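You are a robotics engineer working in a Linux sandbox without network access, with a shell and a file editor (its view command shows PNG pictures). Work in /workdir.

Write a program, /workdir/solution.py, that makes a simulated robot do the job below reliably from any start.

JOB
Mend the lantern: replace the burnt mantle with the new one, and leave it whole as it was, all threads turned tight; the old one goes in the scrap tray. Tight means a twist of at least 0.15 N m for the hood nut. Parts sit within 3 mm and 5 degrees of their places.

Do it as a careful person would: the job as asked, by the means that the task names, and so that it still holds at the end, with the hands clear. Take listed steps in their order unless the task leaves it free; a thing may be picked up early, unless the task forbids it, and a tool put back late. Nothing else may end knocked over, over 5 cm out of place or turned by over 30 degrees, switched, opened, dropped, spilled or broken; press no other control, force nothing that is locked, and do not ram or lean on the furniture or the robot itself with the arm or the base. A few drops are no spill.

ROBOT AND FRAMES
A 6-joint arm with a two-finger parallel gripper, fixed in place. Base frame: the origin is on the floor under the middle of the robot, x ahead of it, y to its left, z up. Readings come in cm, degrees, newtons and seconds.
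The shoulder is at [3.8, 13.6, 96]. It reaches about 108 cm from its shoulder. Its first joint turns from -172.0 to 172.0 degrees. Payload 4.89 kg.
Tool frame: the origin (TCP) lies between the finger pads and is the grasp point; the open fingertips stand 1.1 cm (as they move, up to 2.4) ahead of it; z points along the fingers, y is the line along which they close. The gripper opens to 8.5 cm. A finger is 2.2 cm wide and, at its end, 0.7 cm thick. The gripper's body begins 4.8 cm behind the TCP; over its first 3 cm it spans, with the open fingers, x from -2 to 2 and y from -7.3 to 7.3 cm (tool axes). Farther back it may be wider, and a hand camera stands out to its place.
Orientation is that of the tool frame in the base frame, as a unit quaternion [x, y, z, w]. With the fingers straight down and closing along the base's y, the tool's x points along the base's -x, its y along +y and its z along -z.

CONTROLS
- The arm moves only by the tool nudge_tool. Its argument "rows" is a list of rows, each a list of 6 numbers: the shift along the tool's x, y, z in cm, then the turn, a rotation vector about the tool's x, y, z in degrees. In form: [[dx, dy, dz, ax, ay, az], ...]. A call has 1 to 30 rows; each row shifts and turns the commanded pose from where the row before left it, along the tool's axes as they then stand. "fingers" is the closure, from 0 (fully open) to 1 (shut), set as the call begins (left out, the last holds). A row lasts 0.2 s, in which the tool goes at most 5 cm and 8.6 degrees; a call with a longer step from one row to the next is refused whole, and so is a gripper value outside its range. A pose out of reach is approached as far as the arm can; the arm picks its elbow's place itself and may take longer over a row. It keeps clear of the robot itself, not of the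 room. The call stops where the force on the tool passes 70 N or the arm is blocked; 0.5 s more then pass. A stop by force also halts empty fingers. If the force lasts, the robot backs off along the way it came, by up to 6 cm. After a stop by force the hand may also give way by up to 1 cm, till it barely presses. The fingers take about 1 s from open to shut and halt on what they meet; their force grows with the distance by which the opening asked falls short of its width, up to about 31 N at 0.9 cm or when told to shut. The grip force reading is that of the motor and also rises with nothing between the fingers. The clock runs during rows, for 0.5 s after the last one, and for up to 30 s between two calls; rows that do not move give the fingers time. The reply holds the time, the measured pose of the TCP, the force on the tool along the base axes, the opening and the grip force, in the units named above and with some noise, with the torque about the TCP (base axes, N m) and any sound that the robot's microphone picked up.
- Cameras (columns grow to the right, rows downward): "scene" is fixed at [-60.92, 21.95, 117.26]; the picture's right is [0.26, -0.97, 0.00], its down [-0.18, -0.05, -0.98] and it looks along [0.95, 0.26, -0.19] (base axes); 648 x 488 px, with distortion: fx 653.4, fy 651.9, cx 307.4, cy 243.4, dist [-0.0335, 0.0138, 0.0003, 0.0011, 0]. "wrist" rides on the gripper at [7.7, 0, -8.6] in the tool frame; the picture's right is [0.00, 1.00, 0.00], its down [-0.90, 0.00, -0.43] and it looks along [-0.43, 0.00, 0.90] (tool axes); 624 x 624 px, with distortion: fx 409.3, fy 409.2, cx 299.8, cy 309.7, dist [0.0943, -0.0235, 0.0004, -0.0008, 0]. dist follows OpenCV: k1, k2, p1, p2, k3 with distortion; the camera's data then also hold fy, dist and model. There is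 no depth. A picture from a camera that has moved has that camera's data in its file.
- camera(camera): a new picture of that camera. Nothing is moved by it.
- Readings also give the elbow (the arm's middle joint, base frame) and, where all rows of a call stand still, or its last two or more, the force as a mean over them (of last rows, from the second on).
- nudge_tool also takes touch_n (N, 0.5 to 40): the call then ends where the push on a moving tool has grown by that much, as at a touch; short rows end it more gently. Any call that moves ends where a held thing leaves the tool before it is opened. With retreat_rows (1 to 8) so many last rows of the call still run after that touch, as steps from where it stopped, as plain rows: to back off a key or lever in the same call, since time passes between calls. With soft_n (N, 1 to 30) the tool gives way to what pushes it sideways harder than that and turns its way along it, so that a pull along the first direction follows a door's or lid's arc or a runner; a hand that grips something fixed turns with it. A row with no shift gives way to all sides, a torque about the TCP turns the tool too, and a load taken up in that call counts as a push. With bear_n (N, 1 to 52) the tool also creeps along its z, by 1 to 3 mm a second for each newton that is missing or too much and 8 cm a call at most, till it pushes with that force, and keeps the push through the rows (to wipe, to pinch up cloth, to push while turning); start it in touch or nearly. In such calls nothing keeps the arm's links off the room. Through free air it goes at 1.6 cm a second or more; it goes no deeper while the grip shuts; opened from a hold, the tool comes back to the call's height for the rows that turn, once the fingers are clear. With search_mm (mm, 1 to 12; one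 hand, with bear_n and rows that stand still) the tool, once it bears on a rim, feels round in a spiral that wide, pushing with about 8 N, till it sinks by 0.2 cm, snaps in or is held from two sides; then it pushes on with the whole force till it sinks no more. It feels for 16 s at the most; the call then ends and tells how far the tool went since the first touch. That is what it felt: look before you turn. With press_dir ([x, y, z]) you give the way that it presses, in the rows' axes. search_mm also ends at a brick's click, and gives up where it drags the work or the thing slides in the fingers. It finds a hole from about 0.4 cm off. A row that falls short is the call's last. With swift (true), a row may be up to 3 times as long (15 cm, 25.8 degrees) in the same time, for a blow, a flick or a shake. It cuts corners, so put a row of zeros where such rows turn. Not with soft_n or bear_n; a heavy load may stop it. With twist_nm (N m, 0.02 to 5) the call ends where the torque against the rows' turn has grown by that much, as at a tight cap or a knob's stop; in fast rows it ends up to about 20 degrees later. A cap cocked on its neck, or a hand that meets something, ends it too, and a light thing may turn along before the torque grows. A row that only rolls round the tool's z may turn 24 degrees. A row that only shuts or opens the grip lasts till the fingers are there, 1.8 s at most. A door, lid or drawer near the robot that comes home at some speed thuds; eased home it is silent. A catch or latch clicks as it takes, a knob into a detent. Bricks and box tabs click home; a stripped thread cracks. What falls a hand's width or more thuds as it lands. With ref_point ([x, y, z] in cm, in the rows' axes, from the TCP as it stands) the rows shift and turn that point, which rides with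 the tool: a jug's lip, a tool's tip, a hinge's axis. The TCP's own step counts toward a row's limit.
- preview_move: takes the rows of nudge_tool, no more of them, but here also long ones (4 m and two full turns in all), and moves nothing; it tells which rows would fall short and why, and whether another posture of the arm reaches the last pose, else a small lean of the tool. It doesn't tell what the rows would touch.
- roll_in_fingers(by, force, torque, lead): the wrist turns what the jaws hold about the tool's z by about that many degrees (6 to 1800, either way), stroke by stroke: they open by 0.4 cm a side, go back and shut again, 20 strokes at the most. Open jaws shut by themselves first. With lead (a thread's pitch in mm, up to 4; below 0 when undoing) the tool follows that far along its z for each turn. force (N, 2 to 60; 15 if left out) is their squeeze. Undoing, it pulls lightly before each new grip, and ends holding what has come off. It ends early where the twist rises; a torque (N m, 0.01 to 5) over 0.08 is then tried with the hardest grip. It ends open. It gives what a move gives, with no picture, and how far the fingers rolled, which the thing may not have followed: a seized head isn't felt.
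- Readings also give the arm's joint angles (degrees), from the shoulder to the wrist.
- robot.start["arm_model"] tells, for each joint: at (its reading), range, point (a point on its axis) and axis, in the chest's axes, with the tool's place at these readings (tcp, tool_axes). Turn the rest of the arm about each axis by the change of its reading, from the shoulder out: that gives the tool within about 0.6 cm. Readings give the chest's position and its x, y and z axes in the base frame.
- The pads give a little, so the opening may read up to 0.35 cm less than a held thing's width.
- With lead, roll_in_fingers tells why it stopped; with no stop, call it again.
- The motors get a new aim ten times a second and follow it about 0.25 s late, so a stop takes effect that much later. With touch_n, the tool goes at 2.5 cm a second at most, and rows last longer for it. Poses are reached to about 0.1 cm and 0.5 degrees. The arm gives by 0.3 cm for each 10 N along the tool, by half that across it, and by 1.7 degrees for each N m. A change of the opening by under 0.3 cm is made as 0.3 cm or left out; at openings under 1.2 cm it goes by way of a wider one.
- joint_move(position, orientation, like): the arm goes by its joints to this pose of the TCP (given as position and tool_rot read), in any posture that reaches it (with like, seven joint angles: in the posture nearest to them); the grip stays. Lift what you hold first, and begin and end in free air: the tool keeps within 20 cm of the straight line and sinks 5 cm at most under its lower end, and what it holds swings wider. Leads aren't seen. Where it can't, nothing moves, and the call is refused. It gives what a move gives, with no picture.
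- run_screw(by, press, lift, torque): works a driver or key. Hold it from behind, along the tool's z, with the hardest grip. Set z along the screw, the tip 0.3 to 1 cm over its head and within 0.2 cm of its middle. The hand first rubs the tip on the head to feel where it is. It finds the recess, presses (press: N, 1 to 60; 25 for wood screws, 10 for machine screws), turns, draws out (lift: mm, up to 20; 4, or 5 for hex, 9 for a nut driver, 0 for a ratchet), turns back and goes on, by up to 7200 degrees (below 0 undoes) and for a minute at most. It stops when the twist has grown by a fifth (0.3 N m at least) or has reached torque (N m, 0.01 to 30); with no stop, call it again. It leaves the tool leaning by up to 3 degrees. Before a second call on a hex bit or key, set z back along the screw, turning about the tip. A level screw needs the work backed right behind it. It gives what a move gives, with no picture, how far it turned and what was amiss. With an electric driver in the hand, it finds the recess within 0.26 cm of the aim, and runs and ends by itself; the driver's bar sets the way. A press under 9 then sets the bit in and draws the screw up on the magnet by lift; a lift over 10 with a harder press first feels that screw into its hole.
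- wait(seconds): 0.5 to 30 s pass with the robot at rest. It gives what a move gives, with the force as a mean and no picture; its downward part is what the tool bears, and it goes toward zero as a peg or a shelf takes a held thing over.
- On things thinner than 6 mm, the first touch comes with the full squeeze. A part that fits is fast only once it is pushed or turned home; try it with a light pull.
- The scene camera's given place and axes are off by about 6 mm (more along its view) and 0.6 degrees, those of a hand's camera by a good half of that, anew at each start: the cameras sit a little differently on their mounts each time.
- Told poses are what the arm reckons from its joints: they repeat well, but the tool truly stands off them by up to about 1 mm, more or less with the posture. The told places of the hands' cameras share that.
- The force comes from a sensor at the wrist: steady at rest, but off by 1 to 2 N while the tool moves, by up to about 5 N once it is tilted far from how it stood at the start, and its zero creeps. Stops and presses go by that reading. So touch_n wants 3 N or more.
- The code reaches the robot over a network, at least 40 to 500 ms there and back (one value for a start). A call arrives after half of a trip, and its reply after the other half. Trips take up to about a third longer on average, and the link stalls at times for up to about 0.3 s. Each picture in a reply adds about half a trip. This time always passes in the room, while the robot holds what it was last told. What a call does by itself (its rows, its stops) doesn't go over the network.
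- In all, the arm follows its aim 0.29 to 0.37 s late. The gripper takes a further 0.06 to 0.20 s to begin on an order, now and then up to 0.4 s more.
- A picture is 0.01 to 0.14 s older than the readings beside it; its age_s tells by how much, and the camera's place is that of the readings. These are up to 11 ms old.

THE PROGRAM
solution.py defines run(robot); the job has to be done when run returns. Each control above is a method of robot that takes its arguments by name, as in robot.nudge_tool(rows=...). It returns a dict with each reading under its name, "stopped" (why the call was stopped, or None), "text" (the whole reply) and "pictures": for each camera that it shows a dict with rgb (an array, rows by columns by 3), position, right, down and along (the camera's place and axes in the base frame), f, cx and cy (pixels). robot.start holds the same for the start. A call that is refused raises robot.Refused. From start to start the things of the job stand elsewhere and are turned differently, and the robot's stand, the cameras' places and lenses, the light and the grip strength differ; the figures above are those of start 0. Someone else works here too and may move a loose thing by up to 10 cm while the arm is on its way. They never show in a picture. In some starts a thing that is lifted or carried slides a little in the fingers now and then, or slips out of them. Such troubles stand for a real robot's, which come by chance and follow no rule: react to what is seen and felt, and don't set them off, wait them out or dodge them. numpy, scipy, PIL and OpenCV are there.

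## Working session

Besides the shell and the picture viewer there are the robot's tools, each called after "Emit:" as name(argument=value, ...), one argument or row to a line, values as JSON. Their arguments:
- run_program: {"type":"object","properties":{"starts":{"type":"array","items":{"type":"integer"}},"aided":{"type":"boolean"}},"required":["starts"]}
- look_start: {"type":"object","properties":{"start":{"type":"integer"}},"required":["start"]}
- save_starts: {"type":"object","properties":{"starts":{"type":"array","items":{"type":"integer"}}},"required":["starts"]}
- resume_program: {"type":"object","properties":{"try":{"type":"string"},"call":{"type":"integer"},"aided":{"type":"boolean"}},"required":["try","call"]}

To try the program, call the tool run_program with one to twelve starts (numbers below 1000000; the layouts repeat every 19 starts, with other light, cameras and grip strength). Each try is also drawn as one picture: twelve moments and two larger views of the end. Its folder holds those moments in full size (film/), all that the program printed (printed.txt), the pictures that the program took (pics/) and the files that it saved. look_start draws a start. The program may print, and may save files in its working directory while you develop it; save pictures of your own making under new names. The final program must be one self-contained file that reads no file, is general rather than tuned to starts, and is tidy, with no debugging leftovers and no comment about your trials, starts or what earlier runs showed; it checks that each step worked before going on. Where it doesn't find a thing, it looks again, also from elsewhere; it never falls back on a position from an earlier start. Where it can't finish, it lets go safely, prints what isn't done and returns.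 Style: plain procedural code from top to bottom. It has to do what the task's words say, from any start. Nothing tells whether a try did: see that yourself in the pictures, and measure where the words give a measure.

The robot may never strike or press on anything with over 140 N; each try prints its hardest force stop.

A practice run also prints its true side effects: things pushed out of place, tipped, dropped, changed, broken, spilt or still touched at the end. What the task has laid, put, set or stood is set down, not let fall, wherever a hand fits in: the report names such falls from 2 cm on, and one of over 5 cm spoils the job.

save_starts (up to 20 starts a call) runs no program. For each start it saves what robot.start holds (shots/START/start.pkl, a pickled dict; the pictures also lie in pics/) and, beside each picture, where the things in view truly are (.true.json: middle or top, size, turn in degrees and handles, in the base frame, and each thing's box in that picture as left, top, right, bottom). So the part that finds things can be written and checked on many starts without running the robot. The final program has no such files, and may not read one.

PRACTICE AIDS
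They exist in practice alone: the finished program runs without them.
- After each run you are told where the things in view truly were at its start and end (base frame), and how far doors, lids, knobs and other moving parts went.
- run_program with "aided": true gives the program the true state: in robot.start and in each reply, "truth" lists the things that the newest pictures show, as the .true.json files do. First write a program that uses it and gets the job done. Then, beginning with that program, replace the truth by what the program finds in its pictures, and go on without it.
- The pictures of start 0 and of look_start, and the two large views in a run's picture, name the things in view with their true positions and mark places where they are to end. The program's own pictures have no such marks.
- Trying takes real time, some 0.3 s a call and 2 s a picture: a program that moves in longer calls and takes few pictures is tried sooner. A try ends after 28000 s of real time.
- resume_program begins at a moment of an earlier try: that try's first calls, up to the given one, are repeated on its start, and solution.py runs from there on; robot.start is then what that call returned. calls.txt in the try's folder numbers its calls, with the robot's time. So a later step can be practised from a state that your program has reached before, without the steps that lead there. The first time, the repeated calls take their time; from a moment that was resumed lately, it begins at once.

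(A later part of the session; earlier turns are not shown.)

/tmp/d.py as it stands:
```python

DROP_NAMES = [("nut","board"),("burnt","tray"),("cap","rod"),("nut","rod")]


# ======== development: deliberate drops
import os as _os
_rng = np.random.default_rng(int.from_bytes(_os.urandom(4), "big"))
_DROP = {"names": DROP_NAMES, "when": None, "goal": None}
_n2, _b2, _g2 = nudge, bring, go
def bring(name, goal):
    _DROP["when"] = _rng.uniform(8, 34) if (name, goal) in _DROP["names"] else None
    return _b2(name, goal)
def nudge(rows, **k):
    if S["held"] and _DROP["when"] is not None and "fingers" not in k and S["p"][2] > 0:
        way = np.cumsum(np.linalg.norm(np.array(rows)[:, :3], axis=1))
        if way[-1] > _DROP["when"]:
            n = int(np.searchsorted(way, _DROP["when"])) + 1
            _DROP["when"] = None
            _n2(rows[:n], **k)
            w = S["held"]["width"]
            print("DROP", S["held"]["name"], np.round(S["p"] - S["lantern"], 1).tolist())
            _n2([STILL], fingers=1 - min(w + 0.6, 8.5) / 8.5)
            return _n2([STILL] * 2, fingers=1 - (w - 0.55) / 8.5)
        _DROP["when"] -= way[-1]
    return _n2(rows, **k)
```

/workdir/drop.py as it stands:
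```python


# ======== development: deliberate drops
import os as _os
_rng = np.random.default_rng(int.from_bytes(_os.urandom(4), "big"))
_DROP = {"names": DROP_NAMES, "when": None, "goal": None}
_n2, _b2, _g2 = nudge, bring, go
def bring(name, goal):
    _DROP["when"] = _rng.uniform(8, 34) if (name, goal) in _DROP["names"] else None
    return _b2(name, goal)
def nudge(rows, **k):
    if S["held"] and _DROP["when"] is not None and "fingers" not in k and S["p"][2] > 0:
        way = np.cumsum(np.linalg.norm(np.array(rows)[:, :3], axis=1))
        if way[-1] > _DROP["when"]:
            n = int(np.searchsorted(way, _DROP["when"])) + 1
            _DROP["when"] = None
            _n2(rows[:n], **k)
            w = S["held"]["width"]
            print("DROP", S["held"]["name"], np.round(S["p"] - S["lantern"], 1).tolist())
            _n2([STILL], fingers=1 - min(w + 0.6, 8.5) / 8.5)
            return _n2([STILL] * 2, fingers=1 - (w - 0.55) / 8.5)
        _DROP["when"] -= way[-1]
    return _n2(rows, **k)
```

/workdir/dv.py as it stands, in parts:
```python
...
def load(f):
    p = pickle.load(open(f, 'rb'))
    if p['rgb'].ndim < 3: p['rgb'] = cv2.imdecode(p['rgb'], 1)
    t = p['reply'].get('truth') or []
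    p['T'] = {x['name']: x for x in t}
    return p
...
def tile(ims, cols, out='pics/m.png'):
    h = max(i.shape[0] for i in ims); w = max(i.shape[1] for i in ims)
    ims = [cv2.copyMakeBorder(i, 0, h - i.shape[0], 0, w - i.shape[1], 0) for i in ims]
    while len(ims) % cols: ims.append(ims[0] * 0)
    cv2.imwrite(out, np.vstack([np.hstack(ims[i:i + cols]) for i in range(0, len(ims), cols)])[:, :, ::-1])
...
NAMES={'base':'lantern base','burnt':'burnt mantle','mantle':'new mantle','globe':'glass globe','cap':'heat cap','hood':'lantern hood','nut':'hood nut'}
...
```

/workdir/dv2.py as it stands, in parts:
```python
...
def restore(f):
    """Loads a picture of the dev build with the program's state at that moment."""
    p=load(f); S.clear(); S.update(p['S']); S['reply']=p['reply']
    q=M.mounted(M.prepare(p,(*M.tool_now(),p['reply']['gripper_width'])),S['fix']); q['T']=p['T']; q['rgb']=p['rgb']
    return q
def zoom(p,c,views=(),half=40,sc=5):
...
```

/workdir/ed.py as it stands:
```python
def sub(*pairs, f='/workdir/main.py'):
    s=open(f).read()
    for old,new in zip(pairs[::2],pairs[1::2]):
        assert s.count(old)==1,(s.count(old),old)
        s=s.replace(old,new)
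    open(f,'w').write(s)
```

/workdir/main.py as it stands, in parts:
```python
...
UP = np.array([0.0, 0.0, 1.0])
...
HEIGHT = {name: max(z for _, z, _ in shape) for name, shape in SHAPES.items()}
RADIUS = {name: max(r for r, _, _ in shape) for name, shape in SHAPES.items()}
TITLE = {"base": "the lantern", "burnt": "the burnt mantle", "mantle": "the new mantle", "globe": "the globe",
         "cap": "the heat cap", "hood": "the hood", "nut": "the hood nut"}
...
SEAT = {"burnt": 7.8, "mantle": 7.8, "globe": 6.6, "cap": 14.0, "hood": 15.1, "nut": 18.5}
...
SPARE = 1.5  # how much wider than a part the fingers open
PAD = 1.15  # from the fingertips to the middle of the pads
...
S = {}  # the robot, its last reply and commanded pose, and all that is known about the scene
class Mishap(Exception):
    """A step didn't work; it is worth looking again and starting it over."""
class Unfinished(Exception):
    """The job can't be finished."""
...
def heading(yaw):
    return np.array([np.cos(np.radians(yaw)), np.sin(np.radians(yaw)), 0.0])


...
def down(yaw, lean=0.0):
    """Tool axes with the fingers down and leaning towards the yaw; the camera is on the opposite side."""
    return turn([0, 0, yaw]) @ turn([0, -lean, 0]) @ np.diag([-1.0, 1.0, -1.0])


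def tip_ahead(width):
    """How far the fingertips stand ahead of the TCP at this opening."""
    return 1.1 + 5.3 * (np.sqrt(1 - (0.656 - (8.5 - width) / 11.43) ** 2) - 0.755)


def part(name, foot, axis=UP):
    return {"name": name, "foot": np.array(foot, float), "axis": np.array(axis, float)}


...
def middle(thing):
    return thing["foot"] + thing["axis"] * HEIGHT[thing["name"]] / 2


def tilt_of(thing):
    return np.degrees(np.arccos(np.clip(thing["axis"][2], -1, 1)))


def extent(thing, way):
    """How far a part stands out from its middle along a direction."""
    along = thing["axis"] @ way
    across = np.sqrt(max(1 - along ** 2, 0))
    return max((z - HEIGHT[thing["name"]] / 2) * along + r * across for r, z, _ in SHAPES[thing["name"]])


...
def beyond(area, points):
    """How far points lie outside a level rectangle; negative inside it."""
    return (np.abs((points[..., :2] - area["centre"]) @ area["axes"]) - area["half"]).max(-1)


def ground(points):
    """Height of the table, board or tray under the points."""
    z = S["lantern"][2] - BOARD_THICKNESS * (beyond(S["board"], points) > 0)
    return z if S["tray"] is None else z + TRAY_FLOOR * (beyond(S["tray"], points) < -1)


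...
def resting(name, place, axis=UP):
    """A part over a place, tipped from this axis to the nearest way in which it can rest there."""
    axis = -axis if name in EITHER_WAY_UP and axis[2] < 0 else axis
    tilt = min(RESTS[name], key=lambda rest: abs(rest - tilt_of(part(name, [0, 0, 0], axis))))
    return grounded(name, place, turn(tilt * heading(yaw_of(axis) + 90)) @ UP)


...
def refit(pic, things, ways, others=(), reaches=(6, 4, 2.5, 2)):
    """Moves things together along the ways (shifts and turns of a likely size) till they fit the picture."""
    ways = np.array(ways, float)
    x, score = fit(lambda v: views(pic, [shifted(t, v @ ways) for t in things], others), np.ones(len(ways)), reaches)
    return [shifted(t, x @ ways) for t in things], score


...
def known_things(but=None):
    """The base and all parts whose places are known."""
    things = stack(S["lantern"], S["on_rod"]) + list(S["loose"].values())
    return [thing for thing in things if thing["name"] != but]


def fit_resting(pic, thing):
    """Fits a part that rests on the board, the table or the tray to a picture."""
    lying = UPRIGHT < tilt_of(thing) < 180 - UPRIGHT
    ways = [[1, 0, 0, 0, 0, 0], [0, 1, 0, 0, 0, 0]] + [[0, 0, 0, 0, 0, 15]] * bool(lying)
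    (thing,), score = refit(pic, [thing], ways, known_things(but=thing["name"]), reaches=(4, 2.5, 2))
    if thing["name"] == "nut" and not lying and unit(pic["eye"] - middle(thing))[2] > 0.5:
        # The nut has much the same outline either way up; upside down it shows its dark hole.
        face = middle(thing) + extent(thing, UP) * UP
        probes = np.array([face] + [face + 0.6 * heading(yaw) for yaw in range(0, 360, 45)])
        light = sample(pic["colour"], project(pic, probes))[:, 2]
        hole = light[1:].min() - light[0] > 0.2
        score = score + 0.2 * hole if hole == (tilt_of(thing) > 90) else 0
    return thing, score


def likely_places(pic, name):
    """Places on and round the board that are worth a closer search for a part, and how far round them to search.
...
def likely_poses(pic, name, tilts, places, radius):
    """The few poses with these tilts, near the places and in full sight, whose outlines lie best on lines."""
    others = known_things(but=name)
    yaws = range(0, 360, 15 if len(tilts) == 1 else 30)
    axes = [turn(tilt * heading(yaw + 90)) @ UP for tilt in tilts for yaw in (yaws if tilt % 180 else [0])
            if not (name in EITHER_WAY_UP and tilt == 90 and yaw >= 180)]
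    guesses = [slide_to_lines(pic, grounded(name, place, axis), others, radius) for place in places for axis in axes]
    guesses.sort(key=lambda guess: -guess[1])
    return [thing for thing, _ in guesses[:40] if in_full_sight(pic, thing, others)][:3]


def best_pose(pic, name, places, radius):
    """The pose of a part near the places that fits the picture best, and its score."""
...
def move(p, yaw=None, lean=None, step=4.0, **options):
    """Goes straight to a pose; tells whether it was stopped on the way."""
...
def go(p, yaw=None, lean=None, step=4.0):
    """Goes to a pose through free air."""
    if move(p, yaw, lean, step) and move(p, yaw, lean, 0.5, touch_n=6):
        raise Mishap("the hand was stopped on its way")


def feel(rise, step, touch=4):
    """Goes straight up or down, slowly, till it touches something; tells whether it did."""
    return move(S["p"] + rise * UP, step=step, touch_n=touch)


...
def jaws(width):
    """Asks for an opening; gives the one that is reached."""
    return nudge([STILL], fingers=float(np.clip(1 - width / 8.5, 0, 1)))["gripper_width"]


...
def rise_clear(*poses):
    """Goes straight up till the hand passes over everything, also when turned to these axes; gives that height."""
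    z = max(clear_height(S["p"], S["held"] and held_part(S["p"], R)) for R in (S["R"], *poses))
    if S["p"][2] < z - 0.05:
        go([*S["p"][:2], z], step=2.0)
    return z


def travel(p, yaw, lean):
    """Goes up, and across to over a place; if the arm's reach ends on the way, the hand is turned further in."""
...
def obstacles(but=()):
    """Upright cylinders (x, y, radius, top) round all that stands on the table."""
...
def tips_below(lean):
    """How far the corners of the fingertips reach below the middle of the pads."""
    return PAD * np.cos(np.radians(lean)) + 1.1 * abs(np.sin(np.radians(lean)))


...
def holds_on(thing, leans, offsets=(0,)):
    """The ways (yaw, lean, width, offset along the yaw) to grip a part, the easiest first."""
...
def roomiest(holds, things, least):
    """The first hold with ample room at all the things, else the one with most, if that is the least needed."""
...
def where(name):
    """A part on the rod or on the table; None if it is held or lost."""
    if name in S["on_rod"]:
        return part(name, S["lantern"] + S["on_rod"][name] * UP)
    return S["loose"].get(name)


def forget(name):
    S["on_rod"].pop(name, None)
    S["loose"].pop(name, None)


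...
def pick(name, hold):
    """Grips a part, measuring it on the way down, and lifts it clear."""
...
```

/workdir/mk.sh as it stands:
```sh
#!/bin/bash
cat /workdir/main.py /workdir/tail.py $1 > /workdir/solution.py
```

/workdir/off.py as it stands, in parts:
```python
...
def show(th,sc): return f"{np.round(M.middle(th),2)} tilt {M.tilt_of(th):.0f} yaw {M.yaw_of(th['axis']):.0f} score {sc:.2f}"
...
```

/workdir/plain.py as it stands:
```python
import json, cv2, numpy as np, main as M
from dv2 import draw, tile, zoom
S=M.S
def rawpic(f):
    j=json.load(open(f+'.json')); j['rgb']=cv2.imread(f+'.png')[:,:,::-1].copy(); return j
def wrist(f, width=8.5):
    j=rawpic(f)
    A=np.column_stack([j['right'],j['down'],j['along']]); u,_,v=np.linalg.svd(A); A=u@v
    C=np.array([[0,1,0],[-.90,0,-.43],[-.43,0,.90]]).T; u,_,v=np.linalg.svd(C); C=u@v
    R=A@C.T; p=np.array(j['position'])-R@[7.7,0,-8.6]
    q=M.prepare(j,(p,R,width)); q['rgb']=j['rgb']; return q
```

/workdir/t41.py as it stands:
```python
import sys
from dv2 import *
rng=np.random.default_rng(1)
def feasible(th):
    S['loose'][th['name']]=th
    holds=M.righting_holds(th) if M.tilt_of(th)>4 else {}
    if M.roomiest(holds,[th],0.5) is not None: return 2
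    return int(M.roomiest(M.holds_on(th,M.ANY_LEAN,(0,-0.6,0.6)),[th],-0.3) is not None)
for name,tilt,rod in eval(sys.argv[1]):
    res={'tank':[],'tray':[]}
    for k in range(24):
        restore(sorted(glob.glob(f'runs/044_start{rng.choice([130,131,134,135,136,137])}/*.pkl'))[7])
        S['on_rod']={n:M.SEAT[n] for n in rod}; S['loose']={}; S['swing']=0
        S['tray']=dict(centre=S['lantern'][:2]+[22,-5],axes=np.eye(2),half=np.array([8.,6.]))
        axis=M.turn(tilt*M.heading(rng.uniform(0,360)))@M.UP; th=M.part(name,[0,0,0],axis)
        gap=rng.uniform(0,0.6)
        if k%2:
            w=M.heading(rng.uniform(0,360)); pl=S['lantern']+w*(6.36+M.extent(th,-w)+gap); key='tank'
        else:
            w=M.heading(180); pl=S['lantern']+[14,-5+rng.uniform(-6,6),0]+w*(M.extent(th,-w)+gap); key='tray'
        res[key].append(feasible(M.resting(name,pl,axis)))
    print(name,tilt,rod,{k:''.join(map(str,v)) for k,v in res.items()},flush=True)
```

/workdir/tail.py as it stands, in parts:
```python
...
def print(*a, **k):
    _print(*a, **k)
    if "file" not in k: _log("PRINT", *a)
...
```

```bash
cd /workdir && python3 - <<'EOF'
from ed import sub
sub('''def rearrange(name):
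''','''def shove(name):
    """Pushes a part that the open fingers can't get round to a freer place, gently and with the shut ones."""
    thing, others = where(name), obstacles(but=[name])
    best, most = None, RADIUS[name]
    for yaw, side in ((yaw, side) for yaw in easy_yaws() for side in (-90, 90)):
        way = heading(yaw + side)
        start, goal = middle(thing) - (extent(thing, -way) + 1.6) * way, middle(thing) + 6 * way
        start[2] = max(ground(start), ground(goal)) + 0.4 + tip_ahead(0)
        gap = min(gaps_to(others, goal).min(), -beyond(S["board"], goal))
        if gap > most and all(room_for(thing, start + k * way, yaw, 0, -SPARE) > -0.2 for k in (0, 2, 4, 7)):
            best, most = (start, way, yaw), gap
    if best is None:
        raise Unfinished(f"{TITLE[name]} can't be reached")
    start, way, yaw = best
    travel(start, yaw, 0)
    jaws(0)
    if feel(start[2] - S["p"][2], 0.5):
        raise Mishap("the fingers met something on the way down")
    move(start + 7 * way, step=0.4, touch_n=4)
    go(S["p"] - 0.5 * way)
    rise_clear()
    forget(name)


def rearrange(name):
''','''    if hold is None:
        raise Unfinished(f"{TITLE[name]} can't be reached")
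    pick(name, hold)
''','''    if hold is None:
        return shove(name)
    pick(name, hold)
''','''def room_for(thing, p, yaw, lean, width):
''','''def gaps_to(cylinders, points):
    """The level gaps between points and each of the cylinders."""
    return np.linalg.norm(points[..., None, :2] - cylinders[:, :2], axis=-1) - cylinders[:, 2]


def room_for(thing, p, yaw, lean, width):
''','''    aside = np.linalg.norm(centres[:, None, :2] - others[:, :2], axis=2) - others[:, 2]
    gaps = np.hypot(np.maximum(aside, 0), np.maximum(centres[:, 2:] - others[:, 3], 0)).min(1) - radii
''','''    aside, above = gaps_to(others, centres), centres[:, 2:] - others[:, 3]
    gaps = np.hypot(np.maximum(aside, 0), np.maximum(above, 0)).min(1) - radii
''','''    gaps = (np.linalg.norm(cells[:, None, :2] - others[:, :2], axis=2) - others[:, 2]).min(1) - RADIUS[name]
''','''    gaps = gaps_to(others, cells).min(1) - RADIUS[name]
''','''                if goal == "rod" and name != "nut" and S["on_rod"].get(name) == SEAT[name]:
                    return
                if goal == "tray" and beyond(S["tray"], middle(where(name))) < -1.5:
                    return
''','''                seated = name != "nut" and S["on_rod"].get(name) == SEAT[name]
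                if {"rod": seated, "tray": beyond(S["tray"], middle(where(name))) < -1.5}.get(goal):
                    print(f"{S['reply']['clock']:.0f} s: {TITLE[name]} is found in its place.")
                    return
''')
EOF
python3 - <<'EOF'
import re
s=open('/workdir/t41.py').read()
s=s.replace("    return int(M.roomiest(M.holds_on(th,M.ANY_LEAN,(0,-0.6,0.6)),[th],-0.3) is not None)","""    if M.roomiest(M.holds_on(th,M.ANY_LEAN,(0,-0.6,0.6)),[th],-0.3) is not None: return 1
    def stop(*a): raise KeyError
    M.travel=stop
    try: M.shove(th['name'])
    except KeyError: return 's'
    except M.Unfinished: return 0""")
open('/workdir/t41.py','w').write(s)
EOF
export OMP_NUM_THREADS=1; python3 t41.py '[("burnt",90,[]),("mantle",0,[]),("globe",90,["mantle"]),("globe",0,["mantle"]),("hood",0,["mantle","globe","cap"])]' > /tmp/a & python3 t41.py '[("nut",90,["mantle","globe","cap","hood"]),("nut",0,["mantle","globe","cap","hood"]),("cap",0,["mantle","globe"]),("cap",131,["mantle","globe"])]' > /tmp/b; wait; cat /tmp/a /tmp/b; awk 'length>120' main.py
```

```text
burnt 90 [] {'tank': '121012101110', 'tray': '111111111211'}
mantle 0 [] {'tank': '111111111111', 'tray': '111111111111'}
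globe 90 ['mantle'] {'tank': '122220111111', 'tray': '101111121111'}
globe 0 ['mantle'] {'tank': '111111111111', 'tray': '111111111111'}
hood 0 ['mantle', 'globe', 'cap'] {'tank': '011111011111', 'tray': '111111111111'}
nut 90 ['mantle', 'globe', 'cap', 'hood'] {'tank': '111012001110', 'tray': '111111111111'}
nut 0 ['mantle', 'globe', 'cap', 'hood'] {'tank': '111111111111', 'tray': '111111111111'}
cap 0 ['mantle', 'globe'] {'tank': '111111111111', 'tray': '111111111111'}
cap 131 ['mantle', 'globe'] {'tank': '0s102001100s', 'tray': '1sss01ss01s1'}
```

```bash
cd /workdir && cat > t42.py <<'EOF'
from dv2 import *
restore(sorted(glob.glob('runs/044_start131/*.pkl'))[7])
for name,rod in (('burnt',[]),('nut',["mantle","globe","cap","hood"])):
  S['on_rod']={n:M.SEAT[n] for n in rod}; S['loose']={}; S['swing']=0
  for a in (200,270,90):
    axis=M.heading(a+30); th=M.part(name,[0,0,0],axis); w=M.heading(a)
    th=M.resting(name,S['lantern']+w*(6.36+M.extent(th,-w)+0.1),axis); S['loose'][name]=th
    for lean in (0,15,25):
      yaw=a+180; yaw-=360*(yaw-S['yaw']>180); way=M.heading(yaw+90)
      st=M.middle(th)-(M.extent(th,-way)+1.6)*way; st[2]=73.5+0.2+M.tips_below(lean); st-=(M.tip_ahead(0)-M.PAD)*M.down(yaw,lean)[:,2]
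      print(name,a,lean,[round(M.room_for(th,st+k*way,yaw,lean,-1.5),2) for k in (0,2,4,7)])
EOF
OMP_NUM_THREADS=1 python3 t42.py
```

```text
burnt 200 0 [np.float64(1.69), np.float64(1.38), np.float64(1.41), np.float64(1.6)]
burnt 200 15 [np.float64(2.05), np.float64(1.51), np.float64(1.4), np.float64(1.91)]
burnt 200 25 [np.float64(2.0), np.float64(1.45), np.float64(1.35), np.float64(1.86)]
burnt 270 0 [np.float64(1.69), np.float64(1.38), np.float64(1.41), np.float64(1.6)]
burnt 270 15 [np.float64(2.05), np.float64(1.51), np.float64(1.4), np.float64(1.91)]
burnt 270 25 [np.float64(2.0), np.float64(1.45), np.float64(1.35), np.float64(1.86)]
burnt 90 0 [-inf, -inf, -inf, -inf]
burnt 90 15 [-inf, -inf, -inf, -inf]
burnt 90 25 [-inf, -inf, -inf, -inf]
nut 200 0 [np.float64(-2.89), np.float64(-3.36), np.float64(-3.33), np.float64(-2.36)]
nut 200 15 [np.float64(0.39), np.float64(-0.04), np.float64(-0.02), np.float64(0.91)]
nut 200 25 [np.float64(0.34), np.float64(-0.09), np.float64(-0.07), np.float64(0.86)]
nut 270 0 [np.float64(-2.89), np.float64(-3.37), np.float64(-3.33), np.float64(-2.37)]
nut 270 15 [np.float64(0.39), np.float64(-0.04), np.float64(-0.02), np.float64(0.91)]
nut 270 25 [np.float64(0.34), np.float64(-0.09), np.float64(-0.07), np.float64(0.86)]
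nut 90 0 [np.float64(-2.89), -inf, -inf, -inf]
nut 90 15 [-inf, -inf, -inf, -inf]
nut 90 25 [-inf, -inf, -inf, -inf]
```

```bash
cd /workdir && python3 - <<'EOF'
from ed import sub
sub('''    for yaw, side in ((yaw, side) for yaw in easy_yaws() for side in (-90, 90)):
        way = heading(yaw + side)
        start, goal = middle(thing) - (extent(thing, -way) + 1.6) * way, middle(thing) + 6 * way
        start[2] = max(ground(start), ground(goal)) + 0.4 + tip_ahead(0)
        gap = min(gaps_to(others, goal).min(), -beyond(S["board"], goal))
        if gap > most and all(room_for(thing, start + k * way, yaw, 0, -SPARE) > -0.2 for k in (0, 2, 4, 7)):
            best, most = (start, way, yaw), gap
''','''    for lean, yaw, side in ((lean, yaw, side) for lean in (0, 20) for yaw in easy_yaws() for side in (-90, 90)):
        way = heading(yaw + side)
        pad, goal = middle(thing) - (extent(thing, -way) + 1.6) * way, middle(thing) + 6 * way
        pad[2] = S["lantern"][2] + 0.3 + tips_below(lean)
        start = pad - (tip_ahead(0) - PAD) * down(yaw, lean)[:, 2]
        gap = min(gaps_to(others, goal).min(), -beyond(S["board"], goal))
        if gap > most and all(room_for(thing, start + k * way, yaw, lean, -SPARE) > -0.2 for k in (0, 2, 4, 7)):
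            best, most = (start, way, yaw, lean), gap + 0.2
''','''    start, way, yaw = best
    travel(start, yaw, 0)
''','''    start, way, yaw, lean = best
    travel(start, yaw, lean)
''')
EOF
export OMP_NUM_THREADS=1; python3 t41.py '[("burnt",90,[]),("globe",90,["mantle"]),("hood",0,["mantle","globe","cap"])]' > /tmp/a & python3 t41.py '[("nut",90,["mantle","globe","cap","hood"]),("cap",131,["mantle","globe"])]' > /tmp/b; wait; cat /tmp/a /tmp/b; awk 'length>120' main.py
cat > /tmp/s.py <<'EOF'

# ======== development: force one shove after each find
_dh = direct_hold
_shoved = set()
_find2 = find
_pending = set()
def find(name):
    _find2(name)
    if (name, S["reply"]["clock"] > 500) not in _shoved and name not in S["on_rod"]:
        _shoved.add((name, S["reply"]["clock"] > 500))
        print("SHOVE", name, np.round(middle(where(name)) - S["lantern"], 1).tolist(), round(tilt_of(where(name))))
        shove(name)
        _find2(name)
        print("SHOVED", name, np.round(middle(where(name)) - S["lantern"], 1).tolist(), round(tilt_of(where(name))))
EOF
( echo; echo 'DROP_NAMES = [("burnt","tray"),("cap","rod"),("nut","rod"),("globe","rod")]'; cat drop.py /tmp/s.py ) > /tmp/d.py; ./mk.sh /tmp/d.py
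```

```text
burnt 90 [] {'tank': '121012101110', 'tray': '111111111211'}
globe 90 ['mantle'] {'tank': '221121121121', 'tray': '121121211112'}
hood 0 ['mantle', 'globe', 'cap'] {'tank': '111111111111', 'tray': '101111111111'}
nut 90 ['mantle', 'globe', 'cap', 'hood'] {'tank': '111012001110', 'tray': '111111111111'}
cap 131 ['mantle', 'globe'] {'tank': '11s11s1s1s11', 'tray': 'ss102s11s010'}
```

Emit:
run_program(
  starts=[132,133,138,139],
  aided=true,
)

```text
start 132: the program ran to its end; ended at 411 s after 199 calls; force stops 0; side effects: ln old mantle was dropped, not set down; picture: runs/045_start132/film.png
truly, at the start (base frame, cm): new mantle middle [7.8, 71.4, 75.8], turned -87.0 degrees; glass globe middle [28.0, 68.5, 84.1], turned 0.0 degrees; heat cap middle [28.0, 68.5, 88.6], turned 0.0 degrees; lantern hood middle [28.0, 68.5, 90.3], turned 0.0 degrees; hood nut middle [28.0, 68.5, 92.8], turned 0.0 degrees; burnt mantle middle [28.0, 68.5, 83.6], turned 0.0 degrees; scrap top [50.0, 63.5, 73.9], turned 0.0 degrees
truly, at the end (base frame, cm): new mantle middle [2.4, 73.9, 75.8], turned -86.0 degrees; glass globe middle [35.9, 58.5, 77.5], turned 1.0 degrees; heat cap middle [40.0, 76.5, 74.6], turned 3.0 degrees; lantern hood middle [17.9, 78.5, 75.2], turned 0.0 degrees; hood nut middle [16.0, 62.6, 74.3], turned 138.0 degrees; burnt mantle middle [38.9, 70.7, 74.9], turned -128.0 degrees; scrap top [50.0, 63.5, 73.9], turned 0.0 degrees; lantern base middle [27.9, 68.5, 83.3], turned 0.0 degrees; mending board middle [28.0, 68.5, 72.7], turned 0.0 degrees; scrap tray middle [50.0, 63.5, 75.0], turned 0.0 degrees
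239 s: the hood nut is on the board.
273 s: the hood is on the board.
307 s: the heat cap is on the board.
345 s: the globe is on the board.
DROP burnt [13.3, -7.1, 28.2]
377 s: starting over with the burnt mantle: it slipped out of the fingers.
SHOVE burnt [10.9, 2.2, 1.5] 90
Stopped: the burnt mantle can't be reached. Not done: the burnt mantle to the tray, the new mantle to the rod, the globe to the rod, the heat cap to the rod, the hood to the rod, the hood nut to the rod.

start 133: the program ran to its end; ended at 386 s after 195 calls; force stops 0; side effects: ln old mantle was dropped, not set down; picture: runs/045_start133/film.png
truly, at the start (base frame, cm): new mantle middle [34.4, 69.2, 75.8], turned -99.0 degrees; glass globe middle [48.0, 68.5, 84.1], turned 0.0 degrees; lantern hood middle [48.0, 68.5, 90.3], turned 0.0 degrees; hood nut middle [48.0, 68.5, 92.8], turned 0.0 degrees; burnt mantle middle [48.0, 68.5, 83.6], turned 0.0 degrees; scrap top [70.0, 63.5, 73.9], turned 0.0 degrees
truly, at the end (base frame, cm): new mantle middle [34.4, 69.2, 75.8], turned -99.0 degrees; glass globe middle [56.1, 58.5, 77.5], turned 1.0 degrees; heat cap middle [15.9, 60.5, 74.6], turned 0.0 degrees; lantern hood middle [22.0, 74.6, 75.2], turned 0.0 degrees; hood nut middle [40.0, 58.5, 74.3], turned 126.0 degrees; burnt mantle middle [60.5, 68.5, 75.8], turned -65.0 degrees; scrap top [70.0, 63.5, 73.9], turned 0.0 degrees; lantern base middle [48.0, 68.5, 83.3], turned 0.0 degrees; mending board middle [48.0, 68.5, 72.7], turned 0.0 degrees; scrap tray middle [70.0, 63.5, 75.0], turned 0.0 degrees
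213 s: the hood nut is on the board.
245 s: the hood is on the board.
282 s: the heat cap is on the board.
323 s: the globe is on the board.
DROP burnt [9.3, -5.4, 27.3]
352 s: starting over with the burnt mantle: it slipped out of the fingers.
SHOVE burnt [12.4, -0.0, 2.3] 0
Stopped: the burnt mantle can't be reached. Not done: the burnt mantle to the tray, the new mantle to the rod, the globe to the rod, the heat cap to the rod, the hood to the rod, the hood nut to the rod.

start 138: the program ran to its end; ended at 881 s after 381 calls; force stops 0; side effects: none; picture: runs/045_start138/film.png
truly, at the start (base frame, cm): new mantle middle [25.4, 70.6, 75.8], turned -54.0 degrees; glass globe middle [43.0, 78.5, 84.1], turned 0.0 degrees; heat cap middle [43.0, 78.5, 88.6], turned 0.0 degrees; lantern hood middle [43.0, 78.5, 90.3], turned 0.0 degrees; hood nut middle [43.0, 78.5, 92.8], turned 0.0 degrees; burnt mantle middle [43.0, 78.5, 83.6], turned 0.0 degrees; scrap top [65.0, 73.5, 73.9], turned 0.0 degrees
truly, at the end (base frame, cm): new mantle middle [43.0, 78.4, 83.6], turned -53.0 degrees; glass globe middle [48.2, 66.5, 76.3], turned 66.0 degrees; heat cap middle [29.1, 82.6, 74.6], turned -3.0 degrees; lantern hood middle [15.0, 80.6, 75.2], turned 0.0 degrees; hood nut middle [35.0, 68.5, 74.3], turned 133.0 degrees; burnt mantle middle [64.7, 73.5, 75.3], turned -25.0 degrees; scrap top [65.0, 73.5, 73.9], turned 0.0 degrees
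203 s: the hood nut is on the board.
236 s: the hood is on the board.
268 s: the heat cap is on the board.
308 s: the globe is on the board.
DROP burnt [14.1, -11.1, 29.1]
339 s: starting over with the burnt mantle: it slipped out of the fingers.
SHOVE burnt [7.3, -11.0, 1.5] 90
389 s: starting over with the burnt mantle: the fingers met something on the way down.
509 s: the burnt mantle is in the tray.
562 s: the new mantle is on the rod.
DROP globe [1.9, -11.8, 23.6]
581 s: starting over with the globe: it slipped out of the fingers.
SHOVE globe [8.3, -14.1, 2.9] 90
633 s: starting over with the globe: the fingers met something on the way down.
Stopped: the globe isn't to be found. Not done: the globe to the rod, the heat cap to the rod, the hood to the rod, the hood nut to the rod.

start 139: the program ran to its end; ended at 1204 s after 532 calls; force stops 0; side effects: none; picture: runs/045_start139/film.png
truly, at the start (base frame, cm): new mantle middle [35.1, 52.2, 75.8], turned 96.0 degrees; glass globe middle [43.0, 63.5, 84.1], turned 0.0 degrees; heat cap middle [43.0, 63.5, 88.6], turned 0.0 degrees; lantern hood middle [43.0, 63.5, 90.3], turned 0.0 degrees; hood nut middle [43.0, 63.5, 92.8], turned 0.0 degrees; burnt mantle middle [43.0, 63.5, 83.6], turned 0.0 degrees; scrap top [65.0, 58.5, 73.9], turned 0.0 degrees
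truly, at the end (base frame, cm): new mantle middle [42.9, 63.4, 83.6], turned 93.0 degrees; glass globe middle [42.9, 63.3, 84.1], turned 1.0 degrees; heat cap middle [42.9, 63.4, 88.6], turned -5.0 degrees; lantern hood middle [43.0, 63.3, 90.3], turned -3.0 degrees; hood nut middle [42.9, 63.3, 92.8], turned 106.0 degrees; burnt mantle middle [65.0, 58.5, 76.2], turned -1.0 degrees; scrap top [65.0, 58.5, 73.9], turned 0.0 degrees; lantern base middle [42.9, 63.3, 83.3], turned -3.0 degrees; mending board middle [43.0, 63.5, 72.7], turned 0.0 degrees; scrap tray middle [65.0, 58.5, 75.0], turned 0.0 degrees
243 s: the hood nut is on the board.
279 s: the hood is on the board.
318 s: the heat cap is on the board.
364 s: the globe is on the board.
DROP burnt [-0.3, -0.5, 19.3]
395 s: starting over with the burnt mantle: it slipped out of the fingers.
462 s: the burnt mantle is in the tray.
519 s: the new mantle is on the rod.
DROP globe [-26.0, 8.1, 21.8]
542 s: starting over with the globe: it slipped out of the fingers.
SHOVE globe [-25.4, 7.7, 4.0] 0
595 s: starting over with the globe: the fingers met something on the way down.
688 s: the globe is on the rod.
DROP cap [6.0, -7.5, 24.4]
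714 s: starting over with the heat cap: it slipped out of the fingers.
SHOVE cap [6.0, -7.5, 1.2] 0
SHOVED cap [1.6, -12.2, 1.2] 0
876 s: the heat cap is on the rod.
919 s: the hood is on the rod.
DROP nut [-9.0, 4.5, 23.5]
945 s: starting over with the hood nut: it slipped out of the fingers.
SHOVE nut [-8.8, 4.3, 0.8] 0
SHOVED nut [-14.4, 1.7, 0.8] 0
The nut is tight with 0.30 N m, -0.02 cm from its first height.
1202 s: the hood nut is on the rod.
The lantern is mended.
```

```bash
cd /workdir && grep -v refit runs/045_start138/log.txt | awk '$1>575' | cut -c1-150; cat > t43.py <<'EOF'
import sys
from dv2 import *
from off import show
run,name=sys.argv[1:3]; ims=[]
for n in sys.argv[3:]:
    p=restore(f'runs/{run}/{int(n):03d}.pkl'); t=p['T'].get(NAMES[name]); M.forget(name)
    if t is None: print(n,'not in view'); continue
    pl,r=M.likely_places(p,name)
    th,sc=M.best_pose(p,name,pl,r)
    t2,s2=M.best_pose(p,name,[np.array(t['centre'])],1.0)
    print(n,t['centre'],t['tilt'],t['yaw'],'near',round(min(np.linalg.norm((np.array(pl)-t['centre'])[:,:2],axis=1)),1),'|',th and show(th,sc),'|',t2 and show(t2,s2),flush=True)
    ims.append(zoom(p,t['centre'],half=70,sc=3))
tile(ims,3)
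EOF
```

```text
 575.6   held globe [2.03, 0.0, 8.17] [-0.26, -0.0, -0.97] 5.79 ('err', [-0.07, -0.07, -0.07], 'tilt', 0, 0)
 578.0 PRINT DROP globe [1.9, -11.8, 23.6]
 579.7   stop None THUD  [44.74, 66.58, 97.03] [0.4, 0.1, -0.1] 0.0 6.44
 581.0 PRINT 581 s: starting over with the globe: it slipped out of the fingers.
 588.7 look 48 look_from_above<lookouts [40.34, 72.91, 103.39] [65.0, -0.0]
 591.2 look 49 find<find [42.84, 78.4, 96.91] [65.0, -0.0]
 596.0 look 50 look_from_above<lookouts [42.22, 61.2, 103.45] [65.0, -0.0]
 604.0 look 51 look_from_above<find_on_table [51.43, 57.89, 103.47] [95.0, -0.0]
 615.2 look 52 look_closely<find_on_table [51.22, 64.4, 84.23] [65.0, -0.0]
 615.2 PRINT SHOVE globe [8.3, -14.1, 2.9] 90
 633.2   stop stopped in row 11: the force on the tool changed by as much    [56.57, 61.84, 77.44] [0.6, 0.2, -0.2] 0.02 0.0
 633.2 PRINT 633 s: starting over with the globe: the fingers met something on the way down.
 644.8 look 53 look_from_above<lookouts [40.28, 72.94, 103.43] [65.0, -0.0]
 647.3 look 54 find<find [42.8, 78.28, 96.95] [65.0, -0.0]
 652.2 look 55 look_from_above<lookouts [53.84, 56.34, 103.51] [65.0, -0.0]
 660.4 look 56 look_from_above<find_on_table [46.66, 58.78, 103.47] [95.0, -0.0]
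 670.5 look 57 look_closely<find_on_table [48.03, 66.66, 84.29] [95.0, -0.0]
 679.7 look 58 look_from_above<lookouts [56.55, 68.16, 103.58] [65.0, -0.0]
 688.0 look 59 look_from_above<find_on_table [48.93, 59.73, 103.49] [95.0, -0.0]
 698.1 look 60 look_closely<find_on_table [47.99, 66.6, 84.3] [95.0, -0.0]
 708.0 look 61 look_from_above<lookouts [42.38, 73.02, 103.48] [65.0, -0.0]
 717.8 look 62 look_from_above<find_on_table [48.37, 60.46, 103.52] [95.0, -0.0]
 728.1 look 63 look_closely<find_on_table [48.01, 66.64, 84.28] [95.0, -0.0]
 737.8 look 64 look_from_above<lookouts [26.95, 73.03, 103.47] [65.0, -0.0]
 746.8 look 65 look_from_above<find_on_table [48.16, 60.42, 103.51] [95.0, -0.0]
 757.7 look 66 look_closely<find_on_table [48.04, 66.68, 84.3] [95.0, -0.0]
 767.6 look 67 look_from_above<lookouts [11.4, 73.05, 103.4] [65.0, -0.0]
 776.5 look 68 look_from_above<lookouts [59.15, 65.03, 103.68] [155.0, -0.0]
 784.9 look 69 look_from_above<lookouts [49.34, 74.15, 103.53] [155.0, -0.0]
 793.6 look 70 look_from_above<find_on_table [34.73, 74.31, 103.51] [95.0, -0.0]
 799.0 look 71 look_from_above<lookouts [34.88, 75.91, 103.48] [155.0, -0.0]
 805.3 look 72 look_from_above<lookouts [19.38, 75.89, 103.43] [155.0, -0.0]
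 817.2 look 73 look_from_above<lookouts [51.87, 72.53, 103.56] [-25.0, 0.0]
 827.8 look 74 look_from_above<find_on_table [65.96, 60.7, 103.61] [95.0, -0.0]
 833.5 look 75 look_from_above<lookouts [38.74, 79.1, 103.54] [-25.0, 0.0]
 844.2 look 76 look_from_above<find_on_table [48.38, 60.51, 103.53] [95.0, -0.0]
 854.3 look 77 look_closely<find_on_table [48.08, 66.54, 84.29] [95.0, -0.0]
 866.4 look 78 look_from_above<lookouts [24.06, 80.92, 103.44] [-25.0, 0.0]
 873.8 look 79 look_from_above<lookouts [8.59, 80.91, 103.38] [-25.0, 0.0]
 873.8 PRINT Stopped: the globe isn't to be found. Not done: the globe to the rod, the heat cap to the rod, the hood to the rod, the hood nut to the r
```

```bash
cd /workdir && OMP_NUM_THREADS=1 python3 t43.py 045_start138 globe 52 56 57 60 62 63; grep "refit globe" runs/045_start138/log.txt | awk '$1==670.5 || $1==660.4' | cut -c1-170
```

```text
52 [51.3, 64.3, 76.4] 90 70.0 near 0.1 | [51.2  64.3  76.33] tilt 90 yaw 160 score 0.89 | [51.21 64.3  76.33] tilt 90 yaw 160 score 0.89
56 [48.2, 66.5, 76.3] 90 66.0 near 0.5 | [47.41 64.98 77.33] tilt 74 yaw 90 score 0.58 | [47.94 66.17 76.33] tilt 90 yaw 157 score 0.62
57 [48.2, 66.5, 76.3] 90 66.0 near 0.8 | [48.07 66.46 76.33] tilt 90 yaw 156 score 0.97 | [48.08 66.66 76.33] tilt 90 yaw 153 score 0.48
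60 [48.2, 66.5, 76.3] 90 66.0 near 0.8 | [49.58 66.98 77.18] tilt 77 yaw 63 score 0.57 | [47.29 65.45 77.  ] tilt 80 yaw 90 score 0.55
62 [48.2, 66.5, 76.3] 90 66.0 near 0.5 | [48.1  66.6  76.33] tilt 90 yaw 152 score 0.58 | [48.11 66.67 76.33] tilt 90 yaw 155 score 0.67
63 [48.2, 66.5, 76.3] 90 66.0 near 0.8 | [48.08 66.65 76.33] tilt 90 yaw 154 score 0.57 | [47.3  65.48 76.98] tilt 80 yaw 90 score 0.55
 660.4     refit globe 2 0.23 moved [-0.05, -0.0, 0.0] ('err', [0.06, -2.44, 1.13], 'tilt', 0, 90)
 660.4     refit globe 3 0.62 moved [0.0, 0.13, 0.0] ('err', [-0.11, 0.16, 0.03], 'tilt', 90, 90)
 660.4     refit globe 3 0.58 moved [0.06, -0.23, 0.0] ('err', [-0.22, -0.2, 0.03], 'tilt', 90, 90)
 660.4     refit globe 3 0.43 moved [-0.06, -0.01, 0.0] ('err', [-0.66, -2.42, 0.03], 'tilt', 90, 90)
 660.4     refit globe 6 0.52 moved [0.16, 0.2, -0.06] ('err', [-0.43, 0.52, 1.95], 'tilt', 46, 90)
 660.4     refit globe 6 0.48 moved [-0.1, -0.92, 0.68] ('err', [-3.94, -1.22, 2.69], 'tilt', 51, 90)
 660.4     refit globe 6 0.35 moved [-0.11, 0.17, -0.48] ('err', [-0.4, -1.07, 1.57], 'tilt', 30, 90)
 660.4     refit globe 6 0.69 moved [-0.82, 0.03, 0.2] ('err', [-3.71, -1.61, 1.16], 'tilt', 74, 90)
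 660.4     refit globe 6 0.74 moved [0.45, 0.21, -0.81] ('err', [0.2, -2.24, 0.83], 'tilt', 63, 90)
 660.4     refit globe 6 0.39 moved [0.26, 0.45, -0.07] ('err', [-1.4, 0.81, 1.57], 'tilt', 57, 90)
 670.5     refit globe 2 0.18 moved [-0.05, 0.01, 0.0] ('err', [0.52, -1.33, 1.13], 'tilt', 0, 90)
 670.5     refit globe 3 0.36 moved [-0.01, 0.04, 0.0] ('err', [-0.26, 0.21, 0.03], 'tilt', 90, 90)
 670.5     refit globe 3 0.43 moved [0.07, -0.11, 0.0] ('err', [-0.19, 0.37, 0.03], 'tilt', 90, 90)
 670.5     refit globe 3 0.32 moved [-0.0, -0.0, 0.0] ('err', [-0.26, 1.67, 0.03], 'tilt', 90, 90)
 670.5     refit globe 6 0.37 moved [-0.15, 0.14, -0.18] ('err', [0.41, -0.48, 1.83], 'tilt', 44, 90)
 670.5     refit globe 6 0.31 moved [-0.14, 0.32, -0.48] ('err', [-1.75, -0.52, 1.53], 'tilt', 44, 90)
 670.5     refit globe 6 0.33 moved [0.13, -0.03, 0.08] ('err', [-1.26, 1.55, 1.83], 'tilt', 15, 90)
 670.5     refit globe 6 0.36 moved [-0.21, 0.06, -0.33] ('err', [-1.74, -1.06, 0.63], 'tilt', 76, 90)
 670.5     refit globe 6 0.38 moved [0.01, -0.01, -0.22] ('err', [-0.61, 0.09, 0.74], 'tilt', 77, 90)
 670.5     refit globe 6 0.42 moved [0.11, -0.17, 0.17] ('err', [1.46, 0.46, 1.14], 'tilt', 74, 90)
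```

```bash
cd /workdir && cp main.py va.py && cp main.py vb.py && cp main.py vc.py && python3 - <<'EOF'
from ed import sub
A=('''    yaws = range(0, 360, 15 if len(tilts) == 1 else 30)
''','''    yaws = range(0, 360, 30 if len(tilts) > 1 else 15 if len(places) > 1 else 5)
''')
B=('''    (thing,), score = refit(pic, [thing], ways, known_things(but=thing["name"]), reaches=(4, 2.5, 2))
''','''    size = HEIGHT[thing["name"]] * pic["f"] / np.linalg.norm(pic["eye"] - middle(thing))
    reaches = [reach for reach in (14, 10, 7) if lying and reach < 0.07 * size] + [4, 2.5, 2]
    (thing,), score = refit(pic, [thing], ways, known_things(but=thing["name"]), reaches)
''')
sub(*A,f='va.py'); sub(*B,f='vb.py'); sub(*A,*B,f='vc.py')
EOF
cat > t44.py <<'EOF'
import sys,importlib,random,dv2
from dv2 import *
try: C=pickle.load(open('lying.pkl','rb'))
except FileNotFoundError:
    C=[]
    for f in sorted(glob.glob('runs/0[2-4]*/[0-9][0-9][0-9].pkl')):
        q=pickle.load(open(f,'rb'))
        if not (q['by'].endswith('find_on_table') or q['by'].startswith('look_closely') or q['by']=='look_from_above<find'): continue
        for t in q['reply']['truth']:
            n={v:k for k,v in NAMES.items()}.get(t['name'])
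            if n and n!='base' and 80<t['tilt']<140 and np.linalg.norm((np.array(t['centre'])-q['reply']['position'])[:2])<9 and 'swing' in q['S']: C.append((f,n,t))
    pickle.dump(C,open('lying.pkl','wb'))
random.seed(0); random.shuffle(C)
for mod in sys.argv[1:]:
    M=importlib.import_module(mod); dv2.M=M; S=dv2.S=M.S
    for name in ('globe','burnt','mantle','cap','nut'):
        out=[]; t0=time.time(); rng=np.random.default_rng(0); cs=[c for c in C if c[1]==name][:22 if name=='globe' else 8]
        for f,n,t in cs:
            p=dv2.restore(f); M.forget(n)
            th,sc=M.best_pose(p,n,[np.array(t['centre'])+rng.normal(0,0.4,3)],1.5)
            ok=th is not None and np.linalg.norm(M.middle(th)-t['centre'])<0.6 and abs(M.tilt_of(th)-t['tilt'])<8
            out.append(f"{sc:.2f}"+("" if ok else "!"))
        print(mod,name,*out,f'{(time.time()-t0)/max(len(cs),1):.1f}s',flush=True)
EOF
export OMP_NUM_THREADS=1; python3 t44.py; python3 t44.py main vb > /tmp/a & python3 t44.py va vc > /tmp/b; wait; cat /tmp/a /tmp/b | sort -k2,2 -s
```

```text
main burnt 0.93 1.00 1.00 0.90 0.96 0.88 0.99 0.90 0.5s
vb burnt 0.93 1.00 1.00 0.90 0.96 0.88 0.99 0.90 0.6s
va burnt 0.93 1.00 1.00 0.90 0.96 0.88 0.99 0.92 1.1s
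vc burnt 0.93 1.00 1.00 0.90 0.96 0.88 0.99 0.92 1.1s
main cap 0.0s
vb cap 0.0s
va cap 0.0s
vc cap 0.0s
main globe 0.90 0.64 0.87 0.66 0.87 0.48 0.78 0.48 0.63 0.51 0.65 0.65 0.50 0.68 0.64 0.71 0.70 0.65 0.83 0.55! 3.0s
vb globe 0.89 1.00 0.87 0.66 0.87 0.97 0.78 0.96 0.63 0.95 0.65 0.65 0.96 0.98 0.64 0.71 0.70 0.65 0.83 0.96 1.3s
va globe 0.90 1.00 0.87 0.66 0.87 0.97 0.80 0.96 0.63 0.95 0.65 0.65 0.97 0.98 0.66 0.71 0.70 0.65 0.83 0.96 1.9s
vc globe 0.89 1.00 0.87 0.66 0.87 0.97 0.80 0.96 0.63 0.95 0.65 0.65 0.97 0.98 0.66 0.71 0.70 0.65 0.83 0.96 1.9s
main mantle 0.94 0.96 0.93 0.91 0.94 0.92 0.90 0.5s
vb mantle 0.94 0.97 0.93 0.91 0.94 0.92 0.90 0.6s
va mantle 0.94 0.96 0.93 0.91 0.94 0.92 0.90 1.0s
vc mantle 0.94 0.96 0.93 0.91 0.94 0.92 0.90 1.0s
main nut 0.86 0.87 0.93 0.91 0.78 0.83 0.86 0.81 0.6s
vb nut 0.86 0.87 0.93 0.91 0.78 0.83 0.86 0.81 0.6s
va nut 0.86 0.87 0.90 0.94 0.76! 0.83 0.86 0.81 1.4s
vc nut 0.86 0.87 0.90 0.94 0.76! 0.83 0.86 0.81 1.4s
```

```bash
cd /workdir && cp vb.py main.py && rm va.py vb.py vc.py && python3 - <<'EOF'
from ed import sub
sub('''    best, most = None, RADIUS[name]
''','''    best, most, run_up = None, RADIUS[name], 1.0 + 1.2 * extent(thing, UP)
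''','''        pad, goal = middle(thing) - (extent(thing, -way) + 1.6) * way, middle(thing) + 6 * way
''','''        pad, goal = middle(thing) - (extent(thing, -way) + run_up) * way, middle(thing) + 6 * way
''','''for k in (0, 2, 4, 7)):''','''for k in range(0, 9, 2)):''',
'''    if feel(start[2] - S["p"][2], 0.5):
        raise Mishap("the fingers met something on the way down")
    move(start + 7 * way, step=0.4, touch_n=4)
''','''    if feel(start[2] - S["p"][2], 0.5, touch=5):
        raise Mishap("the fingers met something on the way down")
    move(start + 8 * way, step=0.4, touch_n=4)
''')
EOF
awk 'length>120' main.py; sed -i 's/^        shove(name)$/        try: shove(name)\n        except Unfinished: print("no shove")/' /tmp/s.py; sed -i 's/and name not in S\["on_rod"\]:/and name not in S["on_rod"] and (tilt_of(where(name)) > 5 or name == "hood"):/' /tmp/s.py
( echo; echo 'DROP_NAMES = [("burnt","tray"),("globe","rod"),("hood","board"),("mantle","rod")]'; cat drop.py /tmp/s.py ) > /tmp/d.py; ./mk.sh /tmp/d.py; cp /tmp/s.py shove_test.py
```

```text
(no output)
```

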